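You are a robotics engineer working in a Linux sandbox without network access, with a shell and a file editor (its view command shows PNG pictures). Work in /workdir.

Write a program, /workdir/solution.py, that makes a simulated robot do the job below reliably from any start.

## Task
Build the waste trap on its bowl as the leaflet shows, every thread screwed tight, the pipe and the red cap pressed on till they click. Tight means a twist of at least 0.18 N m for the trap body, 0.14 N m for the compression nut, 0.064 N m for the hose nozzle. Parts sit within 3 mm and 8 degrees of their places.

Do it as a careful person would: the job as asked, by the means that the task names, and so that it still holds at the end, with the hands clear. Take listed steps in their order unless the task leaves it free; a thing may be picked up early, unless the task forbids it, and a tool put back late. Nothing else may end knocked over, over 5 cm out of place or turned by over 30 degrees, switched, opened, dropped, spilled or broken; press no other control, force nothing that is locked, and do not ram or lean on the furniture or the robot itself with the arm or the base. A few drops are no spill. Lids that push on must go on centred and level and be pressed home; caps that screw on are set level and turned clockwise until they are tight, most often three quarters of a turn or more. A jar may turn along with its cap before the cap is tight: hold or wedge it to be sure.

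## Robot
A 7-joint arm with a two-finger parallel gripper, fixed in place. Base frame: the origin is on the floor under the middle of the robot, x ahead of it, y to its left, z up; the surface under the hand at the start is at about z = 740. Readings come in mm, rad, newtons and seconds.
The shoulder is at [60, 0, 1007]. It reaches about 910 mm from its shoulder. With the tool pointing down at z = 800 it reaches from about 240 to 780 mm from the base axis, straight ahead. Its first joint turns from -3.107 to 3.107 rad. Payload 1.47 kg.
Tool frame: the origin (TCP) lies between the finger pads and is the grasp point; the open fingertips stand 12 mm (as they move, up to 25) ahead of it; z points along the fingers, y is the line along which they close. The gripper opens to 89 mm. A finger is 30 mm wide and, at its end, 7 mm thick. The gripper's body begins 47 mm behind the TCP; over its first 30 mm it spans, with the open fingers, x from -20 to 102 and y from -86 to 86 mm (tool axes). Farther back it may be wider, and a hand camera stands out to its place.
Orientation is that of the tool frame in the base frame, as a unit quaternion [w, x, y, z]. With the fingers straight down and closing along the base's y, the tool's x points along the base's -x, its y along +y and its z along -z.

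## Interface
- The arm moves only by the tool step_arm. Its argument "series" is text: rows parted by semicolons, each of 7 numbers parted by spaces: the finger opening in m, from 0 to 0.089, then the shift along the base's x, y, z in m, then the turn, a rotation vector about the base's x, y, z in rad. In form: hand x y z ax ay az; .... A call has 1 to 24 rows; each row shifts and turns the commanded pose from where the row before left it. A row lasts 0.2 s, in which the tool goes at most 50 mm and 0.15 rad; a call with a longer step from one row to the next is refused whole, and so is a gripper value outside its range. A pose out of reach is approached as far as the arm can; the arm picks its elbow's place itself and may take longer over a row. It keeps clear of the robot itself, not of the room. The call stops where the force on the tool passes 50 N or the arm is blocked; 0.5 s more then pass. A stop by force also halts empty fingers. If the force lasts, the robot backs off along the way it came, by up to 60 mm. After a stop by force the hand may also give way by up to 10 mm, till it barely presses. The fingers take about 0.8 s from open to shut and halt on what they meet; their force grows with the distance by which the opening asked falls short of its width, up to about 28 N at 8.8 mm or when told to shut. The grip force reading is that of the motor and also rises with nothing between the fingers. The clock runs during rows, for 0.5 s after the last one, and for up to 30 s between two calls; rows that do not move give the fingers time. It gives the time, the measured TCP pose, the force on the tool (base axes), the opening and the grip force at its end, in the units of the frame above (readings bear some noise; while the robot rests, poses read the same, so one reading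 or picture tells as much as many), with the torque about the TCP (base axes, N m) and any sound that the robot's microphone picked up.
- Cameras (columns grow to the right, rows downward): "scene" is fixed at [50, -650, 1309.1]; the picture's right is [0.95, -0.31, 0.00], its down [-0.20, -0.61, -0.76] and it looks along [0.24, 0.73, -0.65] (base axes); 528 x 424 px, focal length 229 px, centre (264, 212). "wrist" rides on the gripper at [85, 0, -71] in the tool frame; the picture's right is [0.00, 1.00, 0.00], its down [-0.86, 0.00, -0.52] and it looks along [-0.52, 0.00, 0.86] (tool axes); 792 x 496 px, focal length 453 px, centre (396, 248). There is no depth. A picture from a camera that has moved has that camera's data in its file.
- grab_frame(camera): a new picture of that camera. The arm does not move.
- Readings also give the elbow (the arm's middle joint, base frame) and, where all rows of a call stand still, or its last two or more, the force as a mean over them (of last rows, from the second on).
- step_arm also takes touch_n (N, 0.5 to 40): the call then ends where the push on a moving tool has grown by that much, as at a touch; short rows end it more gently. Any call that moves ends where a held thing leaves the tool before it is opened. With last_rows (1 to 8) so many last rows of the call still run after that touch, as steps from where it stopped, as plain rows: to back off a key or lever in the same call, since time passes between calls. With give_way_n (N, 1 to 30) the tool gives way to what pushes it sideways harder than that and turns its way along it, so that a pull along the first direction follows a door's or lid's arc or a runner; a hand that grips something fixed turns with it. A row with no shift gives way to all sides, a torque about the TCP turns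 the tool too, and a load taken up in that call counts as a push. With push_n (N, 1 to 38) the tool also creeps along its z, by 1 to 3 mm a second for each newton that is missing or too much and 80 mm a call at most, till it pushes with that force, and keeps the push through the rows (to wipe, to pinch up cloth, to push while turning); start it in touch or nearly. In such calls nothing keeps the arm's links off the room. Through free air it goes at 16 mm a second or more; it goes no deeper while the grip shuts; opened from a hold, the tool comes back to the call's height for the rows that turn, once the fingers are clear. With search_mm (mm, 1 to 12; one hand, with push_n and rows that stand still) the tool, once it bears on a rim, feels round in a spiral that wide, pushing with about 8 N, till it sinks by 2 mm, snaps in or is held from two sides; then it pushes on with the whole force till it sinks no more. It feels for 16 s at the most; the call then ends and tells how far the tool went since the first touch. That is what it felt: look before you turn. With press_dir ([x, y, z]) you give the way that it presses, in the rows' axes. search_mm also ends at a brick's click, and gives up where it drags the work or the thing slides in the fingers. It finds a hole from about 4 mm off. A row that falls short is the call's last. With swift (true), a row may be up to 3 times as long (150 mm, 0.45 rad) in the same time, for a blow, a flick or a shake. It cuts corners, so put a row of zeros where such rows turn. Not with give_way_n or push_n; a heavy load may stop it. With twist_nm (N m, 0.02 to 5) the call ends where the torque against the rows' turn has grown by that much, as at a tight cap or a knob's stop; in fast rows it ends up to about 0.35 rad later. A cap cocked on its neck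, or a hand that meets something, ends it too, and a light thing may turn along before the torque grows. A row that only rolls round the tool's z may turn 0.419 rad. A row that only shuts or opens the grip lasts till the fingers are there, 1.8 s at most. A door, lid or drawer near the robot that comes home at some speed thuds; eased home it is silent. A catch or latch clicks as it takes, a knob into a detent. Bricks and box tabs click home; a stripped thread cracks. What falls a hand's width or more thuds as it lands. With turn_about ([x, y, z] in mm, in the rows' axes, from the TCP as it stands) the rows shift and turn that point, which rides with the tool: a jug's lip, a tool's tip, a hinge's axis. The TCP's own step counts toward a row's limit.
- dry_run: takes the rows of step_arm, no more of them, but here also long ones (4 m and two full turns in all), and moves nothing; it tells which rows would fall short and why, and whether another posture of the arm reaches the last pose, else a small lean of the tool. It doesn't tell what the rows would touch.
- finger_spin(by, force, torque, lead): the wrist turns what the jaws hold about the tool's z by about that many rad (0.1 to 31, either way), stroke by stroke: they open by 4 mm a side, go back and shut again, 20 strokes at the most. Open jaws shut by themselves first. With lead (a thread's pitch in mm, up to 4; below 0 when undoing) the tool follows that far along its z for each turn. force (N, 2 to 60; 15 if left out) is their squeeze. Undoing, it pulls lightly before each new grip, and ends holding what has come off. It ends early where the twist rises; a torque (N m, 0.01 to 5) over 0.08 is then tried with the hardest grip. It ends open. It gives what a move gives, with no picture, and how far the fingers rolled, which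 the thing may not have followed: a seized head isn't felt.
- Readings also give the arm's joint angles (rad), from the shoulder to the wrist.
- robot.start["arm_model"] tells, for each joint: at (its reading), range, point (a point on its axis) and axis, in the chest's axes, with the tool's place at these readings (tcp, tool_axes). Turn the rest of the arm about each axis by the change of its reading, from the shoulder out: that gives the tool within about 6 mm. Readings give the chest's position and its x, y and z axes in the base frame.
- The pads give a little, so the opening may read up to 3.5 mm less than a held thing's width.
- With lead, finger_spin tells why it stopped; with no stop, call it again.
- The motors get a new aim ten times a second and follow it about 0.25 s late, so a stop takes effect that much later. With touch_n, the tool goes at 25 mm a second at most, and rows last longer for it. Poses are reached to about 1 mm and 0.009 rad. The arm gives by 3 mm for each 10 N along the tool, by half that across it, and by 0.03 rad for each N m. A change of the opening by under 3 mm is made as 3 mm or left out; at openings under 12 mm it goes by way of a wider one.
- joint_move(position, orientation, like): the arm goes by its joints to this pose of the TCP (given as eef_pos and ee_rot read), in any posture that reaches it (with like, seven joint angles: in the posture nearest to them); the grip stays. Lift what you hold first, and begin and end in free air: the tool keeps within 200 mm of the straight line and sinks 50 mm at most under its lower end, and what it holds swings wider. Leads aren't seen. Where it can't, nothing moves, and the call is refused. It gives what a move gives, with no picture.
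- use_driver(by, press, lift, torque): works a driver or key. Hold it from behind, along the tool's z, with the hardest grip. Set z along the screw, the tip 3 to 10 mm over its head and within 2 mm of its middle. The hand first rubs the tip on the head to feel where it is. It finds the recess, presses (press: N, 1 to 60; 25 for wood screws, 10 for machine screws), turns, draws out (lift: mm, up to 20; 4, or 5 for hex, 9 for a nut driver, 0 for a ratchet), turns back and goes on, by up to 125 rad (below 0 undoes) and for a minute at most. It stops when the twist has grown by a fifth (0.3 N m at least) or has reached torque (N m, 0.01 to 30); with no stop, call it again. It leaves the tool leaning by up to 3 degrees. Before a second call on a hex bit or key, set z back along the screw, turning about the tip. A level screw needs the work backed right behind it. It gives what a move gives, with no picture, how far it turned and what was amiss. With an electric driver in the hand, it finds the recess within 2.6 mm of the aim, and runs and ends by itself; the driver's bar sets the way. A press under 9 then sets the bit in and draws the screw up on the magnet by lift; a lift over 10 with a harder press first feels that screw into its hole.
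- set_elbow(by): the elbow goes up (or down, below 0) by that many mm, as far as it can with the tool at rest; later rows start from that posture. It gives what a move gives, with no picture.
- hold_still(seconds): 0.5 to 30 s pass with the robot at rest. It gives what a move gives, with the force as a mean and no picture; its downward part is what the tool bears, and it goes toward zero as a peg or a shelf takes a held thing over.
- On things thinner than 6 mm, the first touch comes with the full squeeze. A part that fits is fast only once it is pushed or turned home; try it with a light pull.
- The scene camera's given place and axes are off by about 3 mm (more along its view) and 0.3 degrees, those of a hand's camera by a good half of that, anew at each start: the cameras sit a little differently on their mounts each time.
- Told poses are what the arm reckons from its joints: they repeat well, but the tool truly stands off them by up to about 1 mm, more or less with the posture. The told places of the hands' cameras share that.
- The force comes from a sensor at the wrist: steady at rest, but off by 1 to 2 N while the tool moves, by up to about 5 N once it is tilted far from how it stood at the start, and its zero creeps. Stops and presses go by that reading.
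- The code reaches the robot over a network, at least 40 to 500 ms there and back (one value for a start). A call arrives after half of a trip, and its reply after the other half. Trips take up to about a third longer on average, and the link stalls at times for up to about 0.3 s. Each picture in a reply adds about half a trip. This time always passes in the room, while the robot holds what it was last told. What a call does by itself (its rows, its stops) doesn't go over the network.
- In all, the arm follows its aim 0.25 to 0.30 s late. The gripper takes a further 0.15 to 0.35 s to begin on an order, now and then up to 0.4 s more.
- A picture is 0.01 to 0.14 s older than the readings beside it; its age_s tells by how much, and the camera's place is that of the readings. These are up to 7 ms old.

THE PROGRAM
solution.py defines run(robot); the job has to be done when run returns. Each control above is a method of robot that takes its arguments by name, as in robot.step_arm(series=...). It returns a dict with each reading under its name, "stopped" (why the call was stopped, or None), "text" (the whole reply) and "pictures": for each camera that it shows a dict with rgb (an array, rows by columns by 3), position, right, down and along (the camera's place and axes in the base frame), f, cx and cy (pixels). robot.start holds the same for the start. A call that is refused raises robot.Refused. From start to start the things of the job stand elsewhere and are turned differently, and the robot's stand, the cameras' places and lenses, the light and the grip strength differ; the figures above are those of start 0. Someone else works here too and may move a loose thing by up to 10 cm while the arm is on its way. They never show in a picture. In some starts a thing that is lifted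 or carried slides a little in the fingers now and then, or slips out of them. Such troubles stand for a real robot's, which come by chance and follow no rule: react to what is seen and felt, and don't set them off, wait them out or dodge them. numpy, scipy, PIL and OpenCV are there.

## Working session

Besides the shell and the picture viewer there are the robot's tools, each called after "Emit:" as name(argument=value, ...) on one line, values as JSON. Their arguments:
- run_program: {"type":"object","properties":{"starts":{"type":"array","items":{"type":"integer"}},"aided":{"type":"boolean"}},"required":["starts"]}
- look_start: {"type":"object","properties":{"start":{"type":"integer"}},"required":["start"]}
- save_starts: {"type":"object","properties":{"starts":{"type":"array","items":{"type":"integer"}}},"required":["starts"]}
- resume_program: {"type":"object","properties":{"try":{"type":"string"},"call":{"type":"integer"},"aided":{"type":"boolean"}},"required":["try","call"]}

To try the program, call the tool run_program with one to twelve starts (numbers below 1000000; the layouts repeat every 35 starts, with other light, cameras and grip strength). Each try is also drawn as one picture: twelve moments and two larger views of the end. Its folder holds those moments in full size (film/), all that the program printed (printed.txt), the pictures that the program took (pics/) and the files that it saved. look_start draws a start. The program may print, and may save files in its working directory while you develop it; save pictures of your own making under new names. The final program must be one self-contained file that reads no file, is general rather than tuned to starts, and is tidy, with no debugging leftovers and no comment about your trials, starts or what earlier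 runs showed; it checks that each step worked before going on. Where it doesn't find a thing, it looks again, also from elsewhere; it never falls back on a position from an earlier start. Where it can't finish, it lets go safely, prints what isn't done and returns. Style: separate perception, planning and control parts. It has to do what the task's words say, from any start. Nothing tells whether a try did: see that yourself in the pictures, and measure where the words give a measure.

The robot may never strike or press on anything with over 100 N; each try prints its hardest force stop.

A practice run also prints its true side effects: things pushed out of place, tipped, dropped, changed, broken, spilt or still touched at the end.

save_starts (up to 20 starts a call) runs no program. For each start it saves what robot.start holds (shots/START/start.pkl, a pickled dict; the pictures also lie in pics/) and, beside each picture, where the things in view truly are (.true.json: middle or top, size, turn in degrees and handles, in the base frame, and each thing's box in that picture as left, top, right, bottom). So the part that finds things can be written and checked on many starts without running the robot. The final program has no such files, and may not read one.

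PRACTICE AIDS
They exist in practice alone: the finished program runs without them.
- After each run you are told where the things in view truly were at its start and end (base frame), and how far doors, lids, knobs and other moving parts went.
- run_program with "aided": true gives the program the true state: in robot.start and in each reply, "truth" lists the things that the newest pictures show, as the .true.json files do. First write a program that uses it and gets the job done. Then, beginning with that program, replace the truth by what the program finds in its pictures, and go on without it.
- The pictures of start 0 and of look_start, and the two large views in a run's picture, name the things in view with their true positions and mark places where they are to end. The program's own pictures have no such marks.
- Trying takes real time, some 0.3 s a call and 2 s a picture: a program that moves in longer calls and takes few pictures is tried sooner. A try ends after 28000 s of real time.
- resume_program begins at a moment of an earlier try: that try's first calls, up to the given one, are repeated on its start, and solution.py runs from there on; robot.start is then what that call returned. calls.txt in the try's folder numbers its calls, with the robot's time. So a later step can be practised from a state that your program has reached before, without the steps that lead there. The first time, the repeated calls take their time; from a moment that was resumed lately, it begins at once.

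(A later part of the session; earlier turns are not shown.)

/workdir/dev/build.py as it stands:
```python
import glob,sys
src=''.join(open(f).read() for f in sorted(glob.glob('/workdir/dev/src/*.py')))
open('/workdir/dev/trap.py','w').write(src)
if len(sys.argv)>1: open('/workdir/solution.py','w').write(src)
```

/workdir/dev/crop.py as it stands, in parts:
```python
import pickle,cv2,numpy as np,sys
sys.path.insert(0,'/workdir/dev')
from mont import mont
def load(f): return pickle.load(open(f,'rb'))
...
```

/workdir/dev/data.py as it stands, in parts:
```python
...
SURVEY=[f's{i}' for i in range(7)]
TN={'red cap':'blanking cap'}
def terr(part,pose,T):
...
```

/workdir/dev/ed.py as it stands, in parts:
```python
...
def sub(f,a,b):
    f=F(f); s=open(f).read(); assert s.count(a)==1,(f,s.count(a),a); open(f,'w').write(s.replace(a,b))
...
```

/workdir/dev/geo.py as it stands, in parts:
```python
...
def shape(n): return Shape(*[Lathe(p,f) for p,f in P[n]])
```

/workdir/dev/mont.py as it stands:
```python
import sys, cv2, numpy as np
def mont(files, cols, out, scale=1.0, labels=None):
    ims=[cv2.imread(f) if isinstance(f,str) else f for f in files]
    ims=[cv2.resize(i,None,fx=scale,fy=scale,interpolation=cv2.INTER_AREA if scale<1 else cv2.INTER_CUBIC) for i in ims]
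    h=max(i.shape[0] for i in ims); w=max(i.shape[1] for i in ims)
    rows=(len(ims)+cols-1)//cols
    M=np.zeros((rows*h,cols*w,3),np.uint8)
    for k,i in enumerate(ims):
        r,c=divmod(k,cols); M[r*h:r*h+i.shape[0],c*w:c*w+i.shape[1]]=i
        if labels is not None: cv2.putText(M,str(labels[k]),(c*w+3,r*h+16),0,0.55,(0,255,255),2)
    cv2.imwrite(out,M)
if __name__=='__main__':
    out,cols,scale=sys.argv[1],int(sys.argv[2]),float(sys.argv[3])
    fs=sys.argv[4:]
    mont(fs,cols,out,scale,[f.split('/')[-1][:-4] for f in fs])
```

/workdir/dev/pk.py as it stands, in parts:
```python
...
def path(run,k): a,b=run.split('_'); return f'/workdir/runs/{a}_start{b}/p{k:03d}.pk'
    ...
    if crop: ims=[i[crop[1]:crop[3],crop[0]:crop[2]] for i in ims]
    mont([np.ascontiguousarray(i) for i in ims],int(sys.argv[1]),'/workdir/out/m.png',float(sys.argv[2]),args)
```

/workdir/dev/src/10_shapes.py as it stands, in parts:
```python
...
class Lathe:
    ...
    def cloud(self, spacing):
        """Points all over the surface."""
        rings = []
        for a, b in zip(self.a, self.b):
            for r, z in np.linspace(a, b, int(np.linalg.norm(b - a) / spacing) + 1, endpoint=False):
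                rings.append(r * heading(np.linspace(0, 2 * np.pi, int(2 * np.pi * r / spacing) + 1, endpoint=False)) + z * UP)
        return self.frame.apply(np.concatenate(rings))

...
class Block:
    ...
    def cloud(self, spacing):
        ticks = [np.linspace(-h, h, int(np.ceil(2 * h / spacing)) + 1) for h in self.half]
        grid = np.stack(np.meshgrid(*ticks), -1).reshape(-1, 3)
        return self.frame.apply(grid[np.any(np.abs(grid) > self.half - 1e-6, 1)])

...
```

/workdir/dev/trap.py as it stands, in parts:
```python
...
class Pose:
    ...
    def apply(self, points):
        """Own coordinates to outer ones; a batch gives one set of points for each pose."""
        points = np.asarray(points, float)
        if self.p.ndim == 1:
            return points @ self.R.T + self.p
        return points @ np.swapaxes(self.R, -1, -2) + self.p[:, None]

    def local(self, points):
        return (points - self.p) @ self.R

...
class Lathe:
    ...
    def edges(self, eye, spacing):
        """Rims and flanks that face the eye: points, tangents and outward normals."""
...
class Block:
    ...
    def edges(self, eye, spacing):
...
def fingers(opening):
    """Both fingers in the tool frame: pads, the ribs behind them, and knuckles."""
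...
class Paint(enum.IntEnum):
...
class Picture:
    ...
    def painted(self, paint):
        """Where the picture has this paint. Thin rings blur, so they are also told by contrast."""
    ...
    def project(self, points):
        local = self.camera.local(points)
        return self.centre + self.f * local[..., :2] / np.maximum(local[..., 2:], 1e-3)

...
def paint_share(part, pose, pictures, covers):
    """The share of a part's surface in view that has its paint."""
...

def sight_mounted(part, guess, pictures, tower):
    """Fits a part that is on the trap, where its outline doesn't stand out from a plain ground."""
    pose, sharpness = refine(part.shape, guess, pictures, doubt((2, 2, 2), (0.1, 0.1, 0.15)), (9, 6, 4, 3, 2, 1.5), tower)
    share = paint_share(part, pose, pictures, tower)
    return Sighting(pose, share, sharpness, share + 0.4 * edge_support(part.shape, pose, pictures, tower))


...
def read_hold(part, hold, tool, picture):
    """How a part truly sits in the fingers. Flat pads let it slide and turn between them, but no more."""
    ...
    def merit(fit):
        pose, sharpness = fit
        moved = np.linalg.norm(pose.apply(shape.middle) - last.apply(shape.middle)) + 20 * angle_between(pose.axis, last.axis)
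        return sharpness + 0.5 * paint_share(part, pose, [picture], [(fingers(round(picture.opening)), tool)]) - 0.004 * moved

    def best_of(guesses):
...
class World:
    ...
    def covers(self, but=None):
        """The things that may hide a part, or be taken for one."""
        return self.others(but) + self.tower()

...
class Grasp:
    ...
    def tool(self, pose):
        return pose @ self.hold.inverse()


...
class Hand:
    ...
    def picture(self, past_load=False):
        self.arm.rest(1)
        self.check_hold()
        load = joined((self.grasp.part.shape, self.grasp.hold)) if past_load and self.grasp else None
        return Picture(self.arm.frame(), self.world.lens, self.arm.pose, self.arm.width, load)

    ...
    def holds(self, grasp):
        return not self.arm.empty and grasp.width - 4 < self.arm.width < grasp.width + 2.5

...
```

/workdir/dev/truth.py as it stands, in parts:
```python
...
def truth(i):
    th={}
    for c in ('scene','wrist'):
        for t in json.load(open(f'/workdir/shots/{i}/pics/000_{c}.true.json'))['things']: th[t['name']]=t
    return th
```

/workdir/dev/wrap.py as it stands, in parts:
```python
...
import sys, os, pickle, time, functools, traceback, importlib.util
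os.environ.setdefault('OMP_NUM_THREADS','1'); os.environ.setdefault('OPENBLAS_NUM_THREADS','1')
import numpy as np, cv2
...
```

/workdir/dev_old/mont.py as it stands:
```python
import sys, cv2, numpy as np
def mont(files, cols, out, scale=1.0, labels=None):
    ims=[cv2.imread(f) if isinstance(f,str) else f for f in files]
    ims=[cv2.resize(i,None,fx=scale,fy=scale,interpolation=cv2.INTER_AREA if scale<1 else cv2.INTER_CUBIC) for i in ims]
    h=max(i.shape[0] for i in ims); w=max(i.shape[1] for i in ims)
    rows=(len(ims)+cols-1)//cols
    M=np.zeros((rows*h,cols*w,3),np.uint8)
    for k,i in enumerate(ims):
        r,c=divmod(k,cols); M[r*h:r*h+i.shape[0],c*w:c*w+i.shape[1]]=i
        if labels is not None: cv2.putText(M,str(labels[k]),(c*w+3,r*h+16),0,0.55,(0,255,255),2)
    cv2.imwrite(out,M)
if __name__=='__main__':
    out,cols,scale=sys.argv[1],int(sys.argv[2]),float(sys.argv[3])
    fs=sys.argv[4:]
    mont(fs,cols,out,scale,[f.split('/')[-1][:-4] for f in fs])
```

```bash
cd /workdir && cat dev/src/20_vision.py; sed -n 150,290p dev/src/40_plan.py
```

```text
# ======================================================================================
# Perception
# ======================================================================================

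class Lens:
    """What has been learnt about the hand camera: how it truly sits, and its colour cast."""

    # log(red / green) and log(blue / green) of each paint but black
    HUES = np.array([(-0.18, 0.14), (0.16, -0.30), (0.02, -0.05), (-0.13, -0.11), (-0.34, 0.42), (0.74, -0.13), (0.37, -0.23)])

    def __init__(self):
        self.mount = Pose()
        self.cast = np.zeros(2)
        self.offsets = []

    def place(self, frame, tool):
        """The camera's told place, less the steady offset by which it differs from the arm's own reckoning."""
        axes = np.column_stack([frame['right'], frame['down'], frame['along']])
        self.offsets.append(frame['position'] - tool.apply(CAMERA.p))
        return Pose(frame['position'] - np.median(self.offsets, 0), Rotation.from_matrix(axes).as_matrix())

    def paints(self, hues):
        return np.argmin([np.sum((hues - self.cast - hue) ** 2, -1) for hue in self.HUES], 0)

    def balance(self, pictures):
        """Takes the cast from the table and the boards."""
        hues = np.concatenate([picture.hues[picture.free][::20] for picture in pictures])
        for _ in range(3):
            paints = self.paints(hues)
            found = [np.median(hues[paints == p], 0) - self.HUES[p] for p in (Paint.CLOTH, Paint.WOOD) if np.any(paints == p)]
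            self.cast = np.mean(found, 0) if found else self.cast


class Picture:
    """One frame of the hand camera, with its geometry. The fingers are masked out, and so is a load (a shape in the tool frame)."""

    def __init__(self, frame, lens, tool, opening, load=None):
        self.told = lens.place(frame, tool)
        self.lens, self.tool, self.f, self.opening = lens, self.told @ CAMERA.inverse(), frame['f'], opening
        self.centre = np.array([frame['cx'], frame['cy']]) - 0.5
        self.size = np.array(frame['rgb'].shape[1::-1])
        self.tones = cv2.GaussianBlur(np.log(frame['rgb'].astype(np.float32) + 12), (0, 0), 0.7)
        self.camera = self.told @ lens.mount
        hidden = np.zeros(self.size[::-1], np.uint8)
        for piece in fingers(round(opening)).pieces + (load.pieces if load else ()):
            corners = np.clip(self.project(tool.apply(piece.cloud(8))), -1e4, 1e4)
            cv2.fillConvexPoly(hidden, cv2.convexHull(corners.astype(np.int32)), 1)
        self.free = cv2.dilate(hidden, np.ones((11, 11), np.uint8)) == 0
        self.painted = functools.lru_cache(maxsize=None)(self.painted)

    @property
    def hues(self):
        return cv2.GaussianBlur(self.tones[..., [0, 2]] - self.tones[..., [1]], (0, 0), 0.7)

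    def paints(self):
        return self.lens.paints(self.hues).astype(np.uint8)

    def painted(self, paint):
        """Where the picture has this paint. Thin rings blur, so they are also told by contrast."""
        if paint not in (Paint.BLACK, Paint.BLUE):
            return self.paints == paint
        width = np.ones((int(12 * self.f / (self.camera.p[2] - TABLE)) | 1,) * 2, np.uint8)
        hues, light = (self.hues - self.lens.cast).astype(np.float32), self.tones.max(-1)
        if paint == Paint.BLUE:
            blue = hues[..., 1] - hues[..., 0]
            return (self.paints == paint) | (blue > 0.15) & (cv2.morphologyEx(blue, cv2.MORPH_TOPHAT, width) > 0.25)
        dip, dark = cv2.morphologyEx(light, cv2.MORPH_BLACKHAT, width), light < np.percentile(light[self.free], 60) - 0.45
        off_green = cv2.morphologyEx(hues[..., 0] + hues[..., 1] / 2, cv2.MORPH_TOPHAT, width) > 0.1
        return ((dip > 0.2) | off_green) & dark & (self.paints == Paint.GREY) | (dip > 0.6) & (self.paints == Paint.WOOD)

    def project(self, points):
        local = self.camera.local(points)
        return self.centre + self.f * local[..., :2] / np.maximum(local[..., 2:], 1e-3)

    def rays(self, pixels):
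        flat = (np.asarray(pixels, float) - self.centre) / self.f
        return unit(np.concatenate([flat, np.ones_like(flat[..., :1])], -1) @ self.camera.R.T)

    def on_level(self, pixels, height):
        rays = self.rays(pixels)
        return self.camera.p + rays * (height - self.camera.p[2]) / np.minimum(rays[..., 2:], -1e-3)

    def frames(self, pixels):
        return np.all((pixels >= 3) & (pixels < self.size - 3), -1)

    def shows(self, pixels):
        """Whether pixels lie in the frame and clear of the fingers."""
        at = np.clip(np.round(pixels), 0, self.size - 1).astype(int)
        return self.frames(pixels) & self.free[at[..., 1], at[..., 0]]

    @staticmethod
    def sample(image, pixels):
        pixels = pixels.astype(np.float32)
        return cv2.remap(image, pixels[..., 0], pixels[..., 1], cv2.INTER_LINEAR, borderMode=cv2.BORDER_REPLICATE)


def edge_spacing(picture, pose):
    return max(1.0, 4 * np.linalg.norm(pose.p - picture.camera.p) / picture.f)


def match_edges(picture, shape, pose, reach, covers, masked):
    """Pairs the edges that the shape should show with edges in the picture, within reach (pixels).

    Gives the points (base frame), their normals in the picture, how far along these the picture's
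    edge lies, and how clear it is (0 to 1).
    """
    eye = picture.camera.p
    points, tangents, _ = shape.edges(pose.local(eye), edge_spacing(picture, pose))
    points, tangents = pose.apply(points), tangents @ pose.R.T
    pixels = picture.project(points)
    keep = picture.shows(pixels) if masked else picture.frames(pixels)
    for other, at in covers:
        keep &= ~other.hides(at.local(points), at.local(eye))
    points, pixels = points[keep], pixels[keep]
    if not len(points):
        return points, pixels, np.zeros(0), np.zeros(0)
    along = unit(picture.project(points + 0.1 * tangents[keep]) - pixels)
    normals = np.column_stack([along[:, 1], -along[:, 0]])
    offsets = np.arange(-np.ceil(reach) - 1.5, np.ceil(reach) + 1.6, 0.5)
    line = pixels[:, None] + offsets[:, None] * normals[:, None]
    tones = sum(picture.sample(picture.tones, line + s * along[:, None]) for s in (-1.2, 0, 1.2)) / 3
    slope = tones[:, 2:] - tones[:, :-2]
    grey = slope.mean(-1, keepdims=True)
    strength = np.sqrt(grey[..., 0] ** 2 + 4 * np.sum((slope - grey) ** 2, -1))
    left, middle, right = strength[:, :-2], strength[:, 1:-1], strength[:, 2:]
    offsets = offsets[2:-2]
    clear = middle ** 2 / (middle ** 2 + 0.05 ** 2)
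    merit = ((middle >= left) & (middle > right)) * clear * middle ** 0.4 * np.exp(-(offsets / reach) ** 2)
    rows, best = np.arange(len(points)), merit.argmax(1)
    left, middle, right = left[rows, best], middle[rows, best], right[rows, best]
    fine = np.clip(0.25 * (right - left) / np.maximum(2 * middle - left - right, 1e-6), -0.3, 0.3)
    return points, normals, offsets[best] + fine, clear[rows, best] * (merit[rows, best] > 0)


def edge_gradients(picture, points, normals):
    """How far each edge moves along its normal (pixels) for each mm that its point moves."""
    local = picture.camera.local(points)
    depth = local[:, 2:]
    return picture.f / depth * np.hstack([normals, -np.sum(normals * local[:, :2], 1, keepdims=True) / depth]) @ picture.camera.R.T


def edge_equations(picture, shape, pose, reach, covers, masked=True):
    """Rows for a least-squares step of the pose (shift, turn) and of the camera, with misses and weights."""
    points, normals, miss, clear = match_edges(picture, shape, pose, reach, covers, masked)
    pull = edge_gradients(picture, points, normals)
    own = pull @ picture.camera.R
    rows = np.hstack([pull, np.cross(points - pose.p, pull), -own, -np.cross(picture.camera.local(points), own)])
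    return rows, miss, clear / (1 + (2 * miss / reach) ** 2)


def doubt(shifts, turns, axes=np.eye(3)):
    """How firmly a fit keeps to its guess, given how far that may be off along and about some axes."""
    return block_diag(*(axes @ np.diag(1 / np.square(spread)) @ axes.T for spread in (shifts, turns)))


def fit_step(pose, guess, firmness, rows, miss, weight):
    """One least-squares step of a pose."""
    drift = np.r_[pose.p - guess.p, turn_vector(pose.R @ guess.R.T)]
    step = np.linalg.solve(rows.T @ (rows * weight[:, None]) + firmness, rows.T @ (weight * miss) - firmness @ drift)
    return Pose(pose.p + step[:3], turn(step[3:]) @ pose.R)


def refine(shape, guess, pictures, firmness, reaches=(10, 7, 5, 3, 2, 1.5), covers=()):
    """Fits a shape's edges to pictures. Gives its pose and the share of its edges that were found."""
    pose, sharpness = guess, 0.0
    for reach in reaches:
        found = [edge_equations(picture, shape, pose, reach, covers) for picture in pictures]
        rows, miss, weight = (np.concatenate(column) for column in zip(*found))
        if len(miss) < 10:
            return pose, 0.0
        pose, sharpness = fit_step(pose, guess, firmness, rows[:, :6], miss, weight / reach ** 2), weight.mean()
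    return pose, sharpness


class PadOutline:
    """The far edge and the end of each open finger pad in the tool frame, as the hand camera sees them."""

    def __init__(self, opening):
        self.corner = np.array([-15.7, opening / 2 + 0.7, fingertip(opening) - 0.9])

    def edges(self, eye, spacing):
        runs = [(self.corner + length * along, along) for along in (X, -UP) for length in np.arange(5, 25, spacing / 2)]
        points, tangents = np.array(runs).swapaxes(0, 1)
        return np.vstack([points, points * [1, -1, 1]]), np.vstack([tangents, tangents]), None


def calibrate(lens, pictures, slabs, opening):
    """Finds how the hand camera truly sits, from the finger pads near by and from slabs on the table far off.

    slabs are pairs of shape and pose; they are given back with their poses mended.
    """
    count, start = len(slabs), [pose for _, pose in slabs]
    firmness = 1 / np.r_[np.tile([20, 20, 0.7, 1e-5, 1e-5, 0.05], count), 2, 2, 2, 0.004, 0.004, 0.004] ** 2
    for reach in (12, 8, 6, 4, 3, 2, 1.5, 1.5):
        drift = [np.r_[pose.p - first.p, 0, 0, 0] for (_, pose), first in zip(slabs, start)]
        left, right = np.diag(firmness), -firmness * np.concatenate([*drift, lens.mount.p, turn_vector(lens.mount.R)])
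        for picture in pictures:
            for k, (shape, pose) in enumerate([*slabs, (PadOutline(opening), picture.tool)]):
                rows, miss, weight = edge_equations(picture, shape, pose, reach, (), masked=k < count)
                wide = np.zeros((len(rows), len(firmness)))
                wide[:, 6 * k:6 * k + 6], wide[:, -6:] = rows[:, :6], rows[:, 6:]
                left += wide.T @ (wide * weight[:, None]) / reach ** 2
                right += wide.T @ (weight * miss) / reach ** 2
        steps = np.linalg.solve(left, right).reshape(-1, 6)
        slabs = [(shape, Pose(pose.p + step[:3], turn(step[3:]) @ pose.R)) for (shape, pose), step in zip(slabs, steps)]
        lens.mount = lens.mount @ Pose(steps[-1, :3], turn(steps[-1, 3:]))
        for picture in pictures:
            picture.camera = picture.told @ lens.mount
    return slabs
        return self.heights[self.cells(points)]


MOST_DROP = 10.0        # how far over the table a part may be let go when the fingers reach lower than it
WALL_SQUEEZE = 5.5      # how much narrower than a ring's wall the fingers are told to shut
WALL_SLACK = 5.5        # how much wider than a ring's wall the fingers come
SLACKS = (14, 4), (8, 1)    # how much wider than a rigid part they come, and the room they need then
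STANDOFF = 50.0         # how far from a grasp the hand stops to look
HOVER = 22.0            # how far over the trap a part waits while both are measured
HEADROOM = 20.0         # how far over other things a part is carried
PITFALLS = {SPOUT: INLET, PLUG: INLET, GASKET: SPOUT}      # parts that would be lost in another, or caught round it, if they fell on it


class Planner:
    """Chooses views, routes, grasps and resting places that the arm can reach without touching anything."""

    def __init__(self, chain, world):
        self.chain, self.world = chain, world
        self.failed = []        # tool poses from which a grip or a look went wrong
        self.overrun = deg(5)   # how far past the yaw at which it was set on the trap body comes tight

    def outward(self, point):
        return heading(bearing(point - self.chain.shoulder))

    # ---- reach and clearance

    def reach(self, tools, then=()):
        """Postures for tool poses and what each costs; infinite where they, or the poses that follow, fail."""
        q, reached = self.chain.solve(tools)
        points = self.chain.forward(q)[1]
        room = self.arm_room(q)
        for later in then:
            later_q, later_reached = self.chain.solve(later, q, rounds=12)
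            reached, room = reached & later_reached, np.minimum(room, self.arm_room(later_q))
        for failed in self.failed:
            reached &= (np.linalg.norm(tools.p - failed.p, axis=1) > 70) | (np.einsum('nij,ij->n', tools.R, failed.R) < 2.85)
        strain = 0.02 * q[:, 6] ** 2 + 0.1 * q[:, 4] ** 2 + 0.5 * np.maximum(0.3 - np.abs(q[:, 5]), 0)
        strain += 5 * np.maximum(self.chain.stretch(points) - 0.95, 0) + 0.01 * np.maximum(25 - room, 0)
        return q, np.where(reached & (np.abs(q[:, 6]) < 2.75) & (room > 0), strain, np.inf)

    def arm_room(self, q):
        """The room round the forearm and the wrist, whose housing stands out along the sixth axis."""
        _, joints, axes = self.chain.forward(q)
        shares = np.linspace(0, 1, 6)[:, None]
        lines = [(joints[:, 3], joints[:, 4]), (joints[:, 4] - 40 * axes[:, 5], joints[:, 4] + 40 * axes[:, 5])]
        points = np.concatenate([a[:, None] * (1 - shares) + b[:, None] * shares for a, b in lines], 1)
        return np.minimum(clearance(points, self.world.obstacles(), 120.0) - 78, points[..., 2].min(1) - TABLE - 68)

    def hand_room(self, tools, opening, but=None, extra=()):
        """The room round the hand: to the table and the slabs under it, and to all else."""
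        world, things = self.world, self.world.obstacles(but) + list(extra)
        digits, palm = tools.apply(fingers(round(opening)).cloud(6)), tools.apply(PALM.cloud(14))
        below = [np.minimum(clearance(points, world.slabs(), 15.0), points[..., 2].min(1) - TABLE) for points in (digits, palm)]
        return np.minimum(below[0], below[1] - 8), np.minimum(clearance(digits, things, 25.0), clearance(palm, things, 30.0) - 5)

    # ---- routes

    @staticmethod
    def bulk(opening, grasp):
        """Points all over the hand and what it holds, in the tool frame."""
        load = [grasp.hold.apply(grasp.part.shape.cloud(8))] if grasp else []
        return np.vstack([fingers(round(opening)).cloud(10), PALM.cloud(20), *load])

    def raised(self, q, height, opening, grasp, back=0.0):
        """A posture over the given one with everything above a height, drawn in as far as reach demands."""
        tool = self.chain.forward(q)[0][0].backed(back)
        rise = max(height - tool.apply(self.bulk(opening, grasp))[:, 2].min(), 0)
        if rise + back < 3:
            return q
        options = tool.shifted(rise * UP - np.outer([0, 30, -40, 60, -80, 100, 150], self.outward(tool.p)))
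        postures, reached = self.chain.solve(options, q)
        return postures[reached.argmax()] if reached.any() else None

    def legs(self, start, goal):
        """Postures that split a joint move till the tool neither sags nor strays far from the straight line."""
        points = self.chain.forward(np.linspace(start, goal, 9))[0].p
        sag = points[[0, -1], 2].min() - points[:, 2].min()
        if sag < 25 and np.linalg.norm(points - np.linspace(points[0], points[-1], 9), axis=1).max() < 120:
            return [goal]
        return self.legs(start, (start + goal) / 2) + self.legs((start + goal) / 2, goal)

    def route(self, start, goal, opening, grasp):
        """Postures that lead from one posture to another over everything on the table, or None."""
        def routes():
            if flat_distance(*self.chain.forward([start, goal])[0].p) < 45:
                yield [goal]
            for extra, back in itertools.product((0, 60, 120, 200, 280), (0, 80)):
                vias = [self.raised(q, self.world.top() + 30 + extra, opening, grasp, back) for q in (start, goal)]
                if all(via is not None for via in vias):
                    yield [via for via, q in zip(vias, (start, goal)) if via is not q] + [goal]

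        for route in routes():
            ends = list(zip([start] + route, route))
            postures = np.concatenate([np.linspace(a, b, 4 + int(np.abs(b - a).max() / 0.06)) for a, b in ends])
            path = self.chain.forward(postures)[0]
            room = np.minimum(*self.hand_room(path, opening))
            if grasp:
                load = (path @ grasp.hold).apply(grasp.part.shape.cloud(8))
                room = np.minimum(room, clearance(load, self.world.obstacles() + self.world.slabs()))
            arm_room = self.arm_room(postures)
            if room.min() > min(6, room[0] - 2, room[-1] - 2) and arm_room.min() > min(-10, arm_room[0] - 5):
                return [posture for a, b in ends for posture in self.legs(a, b)]
        return None

    def way_out(self, tool, opening, grasp):
        """A short shift that takes the hand, and what it holds, to where it has more room, both round it and over it."""
        shifts = np.vstack([25 * UP, *(rise * UP + 50 * heading(deg(np.arange(0, 360, 30))) for rise in (30, 10))])
        bulk, things = tool.apply(self.bulk(opening, grasp)), self.world.obstacles(grasp and grasp.part)
        along = [clearance(bulk + share * shifts[:, None], things, 20.0) for share in (0.15, 0.3, 0.6, 1)]
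        over = [clearance(bulk + shifts[:, None] + rise * UP, things, 20.0) for rise in (25, 50, 75, 100)]
        merit = 4 * np.minimum(np.min(along, 0), 3) + along[-1] + np.mean(over, 0) + 0.1 * shifts[:, 2]
        return shifts[np.argmax(merit - self.reach(tool.shifted(shifts))[1])]

    def low_way(self, start, start_q, goal, goal_q, grasp):
        """Tool poses that carry a part low over everything, well inside the table's edges and past its pitfall, or None."""
        world, part = self.world, grasp.part
        count = 3 + int(max(flat_distance(start.p, goal.p) / 20, np.abs(goal_q - start_q).max() / 0.08))
        seeds, steps = np.linspace(start_q, goal_q, count), np.arange(count)
        turns = np.concatenate([[start.R], self.chain.forward(seeds[1:-1])[0].R, [goal.R]])
        middle, shares = grasp.hold.apply(part.shape.middle), steps[:, None] / (count - 1)
        a, b = start.apply(middle), goal.apply(middle)
        relief, bulk = Relief(world.obstacles(part) + world.slabs()), self.bulk(grasp.width, grasp)
        best, least = None, np.inf
        for bow in (0, 0.6, -0.6, 1.4, -1.4):
            track = a + shares * (b - a) + bow * shares * (1 - shares) * np.cross(UP, b - a)
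            points = Pose(track - turns @ middle, turns).apply(bulk)
            needs = track[:, 2] + np.max(relief.under(points) + HEADROOM - points[..., 2], 1)
            needs[[0, -1]] = np.maximum(needs[[0, -1]], (a[2], b[2]))
            track[:, 2] = np.max(needs - 35 * np.maximum(np.abs(steps[:, None] - steps) - 1, 0), 1)
            tools = Pose(track - turns @ middle, turns)
            risks = (track[:, 2] - TABLE + 20) * (1 + 4 * np.exp(-np.maximum(inside_by(world.outline, track), -100) / 80))
            risks += 3000 * (part in PITFALLS) * (flat_distance(track, world.seat(PITFALLS.get(part, part)).p) < 45)
            risk = risks[1:] @ np.linalg.norm(np.diff(track, axis=0), axis=1)
            q = self.chain.follow(tools[1:], start_q) if risk < least else None
            if q is not None and self.arm_room(q).min() > -10 and np.abs(q[-1] - goal_q).max() < 1.3:
                best, least = [*tools, goal], risk
        return best

    # ---- views

    @staticmethod
```

```bash
cd /workdir && cat > /tmp/t13.py <<'EOF'
import sys; sys.path.insert(0,'/workdir/dev')
import numpy as np, cv2, trap, pk
from trap import *
from mont import mont
def draw(im,p,shape,pose,col):
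    pts,_,_=shape.edges(pose.local(p.camera.p),0.4)
    for u,v in p.project(pose.apply(pts)):
        cv2.circle(im,(int(u*16),int(v*16)),6,col,-1,cv2.LINE_AA,4)
ims=[]
for k in map(int,sys.argv[2:]):
    p,w=pk.picture(sys.argv[1],k); g=p.grasp
    im=p.rgb.copy(); ims.append(im.copy())
    h=read_hold(g.part,g.hold,p.tool,p)
    draw(im,p,g.part.shape,p.tool@g.hold,(0,255,0)); draw(im,p,g.part.shape,p.tool@h,(0,255,255)); ims.append(im)
    print(k,g.hold.p,np.degrees(g.hold.tilt),h.p,np.degrees(h.tilt),p.truth.get('blanking cap',{}).get('centre'))
mont([np.ascontiguousarray(i[130:420,230:560]) for i in ims],4,'/workdir/out/m.png',1.3,[str(i) for i in range(len(ims))])
EOF
python3 /tmp/t13.py 055_97 79 80 84 85
```

```text
79 [-5.7 -0.4 18.7] 57.994818526324295 [-5.2 -0.2 17.6] 56.39558170660862 [429.0, 244.0, 776.0]
80 [-4.5 -0.2 17.6] 55.97121293674729 [-10.6  -0.3  20. ] 44.371096548988234 [551.0, 219.0, 794.0]
84 [-5.3  0.5 18.9] 58.07538652194783 [-9.6  0.2 20.3] 44.64275064490789 [543.0, 221.0, 783.0]
85 [-9.3  0.2 20.7] 44.48420743338231 [-10.4   0.   21. ] 43.02500791724239 [558.0, 221.0, 796.0]
```

View /workdir/out/m.png

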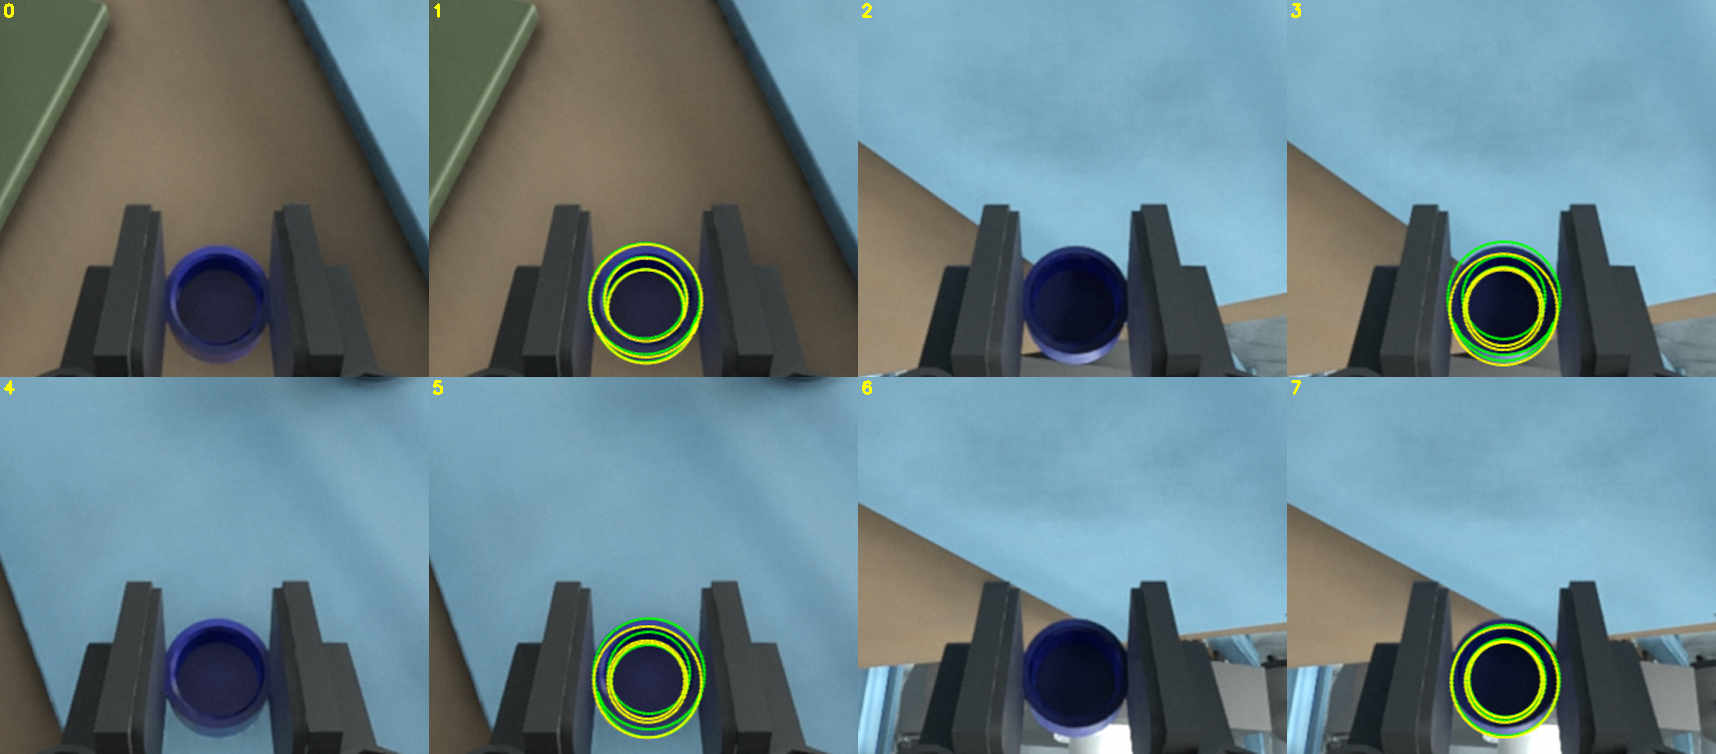

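```bash
cd /workdir && cat > /tmp/t14.py <<'EOF'
import sys; sys.path.insert(0,'/workdir/dev')
import os; os.environ['OMP_NUM_THREADS']='1'; os.environ['OPENBLAS_NUM_THREADS']='1'
import numpy as np, cv2, trap, pk, glob, pickle, re
from trap import *
from multiprocessing import Pool
cv2.setNumThreads(1)
TN={'red cap':'blanking cap'}
def items():
    out=[]
    for d in sorted(glob.glob('/workdir/runs/05[2-9]_start*')):
        run=d.split('/')[-1].replace('start','')
        for f in sorted(glob.glob(d+'/p*.pk')):
            r=pickle.load(open(f,'rb')); g=r['state']['grasp']; k=int(f[-6:-3])
            if g and TN.get(g[0],g[0]) in r['truth'] and r['fresh'][TN.get(g[0],g[0])]==k: out.append((run,k,g[0]))
    return out
def one(a):
    run,k,name=a
    p,w=pk.picture(run,k); g=p.grasp; t=p.truth[TN.get(name,name)]
    h=read_hold(g.part,g.hold,p.tool,p); o=[]
    for hold in (g.hold,h):
        P=p.tool@hold
        o+=[np.degrees(P.tilt)-t['tilt'], np.linalg.norm(P.apply(g.part.shape.middle)-t['centre'])]
    return (run,k,name,np.degrees(g.hold.tilt),*o)
if __name__=='__main__':
    if not os.path.exists('/tmp/holds.pk'): pickle.dump(items(),open('/tmp/holds.pk','wb'))
    it=[i for i in pickle.load(open('/tmp/holds.pk','rb')) if len(sys.argv)<2 or any(s in i[2] for s in sys.argv[1:])]
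    print(len(it))
    with Pool(2) as pool: res=pool.map(one,it)
    for name in sorted({r[2] for r in res}):
        R=[r for r in res if r[2]==name]; A=np.array([r[4:] for r in R])
        print(name,len(R),'median',np.round(np.median(np.abs(A),0),1),'90%',np.round(np.percentile(np.abs(A),90,axis=0),1))
        for r in R:
            if abs(r[6])>5 or r[7]>4: print('    ',r[0],r[1],'hold tilt %.0f prior %.0f deg %.1f mm  post %.0f deg %.1f mm'%r[3:])
EOF
time python3 /tmp/t14.py cap nut nozzle body pipe
```

```text
452
compression nut 98 median [0.6 1.6 0.8 1.3] 90% [1.  2.3 1.5 2.2]
     053_7 54 hold tilt 48 prior 2 deg 1.2 mm  post 6 deg 2.1 mm
     053_7 59 hold tilt 48 prior 2 deg 0.9 mm  post 6 deg 2.1 mm
     053_7 64 hold tilt 49 prior 2 deg 1.4 mm  post 6 deg 2.8 mm
     055_86 55 hold tilt 140 prior -7 deg 3.3 mm  post -4 deg 4.0 mm
hose nozzle 74 median [0.2 1.2 0.6 1. ] 90% [0.9 2.  0.9 1.8]
inlet pipe 82 median [0.2 1.2 0.2 1.2] 90% [0.8 2.1 0.7 2.1]
red cap 115 median [0.3 1.2 0.5 1.2] 90% [ 3.1  2.6 14.6  4.1]
     054_72 85 hold tilt 58 prior -1 deg 1.2 mm  post -15 deg 4.1 mm
     054_72 86 hold tilt 44 prior 16 deg 4.4 mm  post 16 deg 5.4 mm
     054_75 68 hold tilt 58 prior -1 deg 2.0 mm  post -3 deg 4.0 mm
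     054_75 69 hold tilt 56 prior 3 deg 3.6 mm  post 5 deg 3.6 mm
     055_101 68 hold tilt 58 prior -0 deg 1.9 mm  post -14 deg 3.3 mm
     055_101 69 hold tilt 43 prior 15 deg 2.5 mm  post 16 deg 3.3 mm
     055_91 63 hold tilt 48 prior -1 deg 2.7 mm  post -1 deg 4.3 mm
     055_97 80 hold tilt 56 prior 3 deg 2.3 mm  post 15 deg 3.9 mm
     055_97 84 hold tilt 58 prior -1 deg 0.7 mm  post -15 deg 4.2 mm
     055_97 85 hold tilt 44 prior 14 deg 5.2 mm  post 16 deg 6.1 mm
     055_97 89 hold tilt 58 prior -1 deg 0.5 mm  post -15 deg 4.6 mm
     055_97 90 hold tilt 44 prior 15 deg 4.8 mm  post 16 deg 5.4 mm
     055_97 94 hold tilt 58 prior -1 deg 0.4 mm  post -9 deg 3.3 mm
     055_97 95 hold tilt 44 prior 15 deg 5.2 mm  post 16 deg 6.3 mm
     055_97 99 hold tilt 58 prior -1 deg 0.5 mm  post -10 deg 3.4 mm
     055_97 100 hold tilt 44 prior 15 deg 5.5 mm  post 16 deg 6.3 mm
     055_97 104 hold tilt 58 prior -1 deg 0.6 mm  post -20 deg 5.7 mm
     055_97 105 hold tilt 50 prior 9 deg 2.2 mm  post 20 deg 2.6 mm
     055_97 110 hold tilt 140 prior -2 deg 2.2 mm  post -1 deg 4.2 mm
     055_98 82 hold tilt 58 prior -1 deg 1.9 mm  post -8 deg 4.9 mm
     055_98 83 hold tilt 43 prior 19 deg 5.5 mm  post 20 deg 7.6 mm
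     055_98 88 hold tilt 55 prior 4 deg 4.1 mm  post 5 deg 3.1 mm
trap body 83 median [0.1 1.1 0.2 1.1] 90% [0.4 2.1 0.5 2.1]
     055_102 26 hold tilt 40 prior 0 deg 3.9 mm  post -1 deg 4.1 mm
real	2m28.098s
user	4m48.404s
sys	0m2.165s
```

```bash
cd /workdir && cp -r dev/src dev/src_v7 && cat dev/ed.py && grep -n "def outline" -A22 dev/src/10_shapes.py && grep -n "^CAP" -A3 dev/src/1*.py
cat > /tmp/e5.py <<'EOF'
import sys; sys.path.insert(0,'/workdir/dev')
from ed import *
sub('26','''def sight_mounted(''','''def spill(part, pose, picture):
    """How much of a part's paint lies round about it, as a share of the area that it covers."""
    covered = np.zeros(picture.free.shape, np.uint8)
    cv2.fillConvexPoly(covered, cv2.convexHull(np.clip(picture.project(pose.apply(part.shape.cloud(2))), -1e4, 1e4).astype(np.int32)), 1)
    around = cv2.dilate(covered, np.ones((31, 31), np.uint8)) > covered
    return np.sum(around & picture.free & picture.painted(part.paint)) / (covered.sum() + 1)


def sight_mounted(''')
sub('26','''        return sharpness + 0.5 * paint_share(part, pose, [picture], [(fingers(round(picture.opening)), tool)]) - 0.004 * moved
''','''        share = paint_share(part, pose, [picture], [(fingers(round(picture.opening)), tool)])
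        return sharpness + 0.5 * share - 0.004 * moved - (4 * spill(part, pose, picture) if part.paint == Paint.RED else 0)
''')
EOF
python3 /tmp/e5.py && python3 dev/build.py && time python3 /tmp/t14.py cap
```

```text
D='/workdir/dev/src/'
import glob
def F(k): return k if '/' in k else glob.glob(D+k+'_*.py')[0]
def sub(f,a,b):
    f=F(f); s=open(f).read(); assert s.count(a)==1,(f,s.count(a),a); open(f,'w').write(s.replace(a,b))
def between(f,a,b,new):
    f=F(f); s=open(f).read(); i=s.index(a); j=s.index(b,i) if b else len(s); open(f,'w').write(s[:i]+new+s[j:])
155:    def outline(self, eye, spacing):
156-        """Points of the edges behind which the background shows."""
157-        points, _, normals = self.edges(eye, spacing)
158-        beside = points + 0.3 * normals
159-        return points[~self.hides(beside, 2 * beside - eye)]
160-
161-
162-def joined(*things):
163-    """One shape from pairs of shape and pose."""
164-    pieces = []
165-    for shape, pose in things:
166-        for piece in map(copy.copy, shape.pieces):
167-            piece.frame = pose @ piece.frame
168-            pieces.append(piece)
169-    return Shape(*pieces)
170-
171-
172-def clearance(points, things, limit=60.0):
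173-    """For each set of points, the least distance to any of the things, up to a limit."""
174-    least = np.full(points.shape[:-1], limit)
175-    for shape, pose in things:
176-        near = np.sum((points - pose.apply(shape.middle)) ** 2, -1) < (shape.radius + limit) ** 2
177-        if near.any():
dev/src/10_shapes.py:213:CAP = Shape(Lathe([(8.7, 0), (11.8, 0), (11.8, 11.8), (7, 12.6), (0, 13), (0, 10), (8.7, 10)]))
dev/src/10_shapes.py-214-FLAT_WASHER = Shape(Lathe([(18.3, 0), (22.9, 0), (22.9, 4), (18.3, 4)]))
dev/src/10_shapes.py-215-
dev/src/10_shapes.py-216-PLATE = Shape(Block((-70, 70), (-70, 70), (0, SLAB)))
115
red cap 115 median [0.3 1.2 0.5 1.2] 90% [3.1 2.6 6.6 3.8]
     054_72 86 hold tilt 44 prior 16 deg 4.4 mm  post 16 deg 5.4 mm
     054_75 68 hold tilt 58 prior -1 deg 2.0 mm  post -3 deg 4.0 mm
     054_75 69 hold tilt 56 prior 3 deg 3.6 mm  post 5 deg 3.6 mm
     055_101 68 hold tilt 58 prior -0 deg 1.9 mm  post -3 deg 5.1 mm
     055_101 69 hold tilt 43 prior 15 deg 2.5 mm  post 16 deg 3.3 mm
     055_91 63 hold tilt 48 prior -1 deg 2.7 mm  post -1 deg 4.3 mm
     055_97 85 hold tilt 44 prior 14 deg 5.2 mm  post 16 deg 6.1 mm
     055_97 90 hold tilt 44 prior 15 deg 4.8 mm  post 16 deg 5.4 mm
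     055_97 94 hold tilt 58 prior -1 deg 0.4 mm  post -9 deg 3.3 mm
     055_97 95 hold tilt 44 prior 15 deg 5.2 mm  post 16 deg 6.3 mm
     055_97 99 hold tilt 58 prior -1 deg 0.5 mm  post -10 deg 3.4 mm
     055_97 100 hold tilt 44 prior 15 deg 5.5 mm  post 16 deg 6.3 mm
     055_97 104 hold tilt 58 prior -1 deg 0.6 mm  post -9 deg 3.2 mm
     055_97 105 hold tilt 50 prior 9 deg 2.2 mm  post 9 deg 7.0 mm
     055_97 110 hold tilt 140 prior -2 deg 2.2 mm  post -1 deg 4.2 mm
     055_98 82 hold tilt 58 prior -1 deg 1.9 mm  post -8 deg 4.9 mm
     055_98 83 hold tilt 43 prior 19 deg 5.5 mm  post 8 deg 2.3 mm
real	0m18.976s
user	0m34.808s
sys	0m1.155s
```

```bash
cd /workdir && sed -i 's/i\[130:420,230:560\]/i[295:425,335:465,::-1]/; s/,1.3,\[str/,3.3,[str/; s/),6,col/),2,col/; s/shape.edges(pose.local(p.camera.p),0.4)/shape.edges(pose.local(p.camera.p),1.5)/' /tmp/t13.py && python3 /tmp/t13.py 055_97 79 94 99 104
```

```text
79 [-5.7 -0.4 18.7] 57.994818526324295 [-5.2 -0.2 17.6] 56.39558170660862 [429.0, 244.0, 776.0]
94 [-5.6  0.  19.1] 57.81428959028102 [-4.  -0.  15.5] 50.32850325370977 [534.0, 229.0, 784.0]
99 [-5.4 -0.5 18.8] 58.10798413063737 [-3.9 -0.3 15.4] 49.292642266100735 [536.0, 211.0, 783.0]
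104 [-5.4 -0.5 19.5] 58.204505513022944 [-4.  -0.3 15.6] 49.95761587167911 [545.0, 214.0, 783.0]
```

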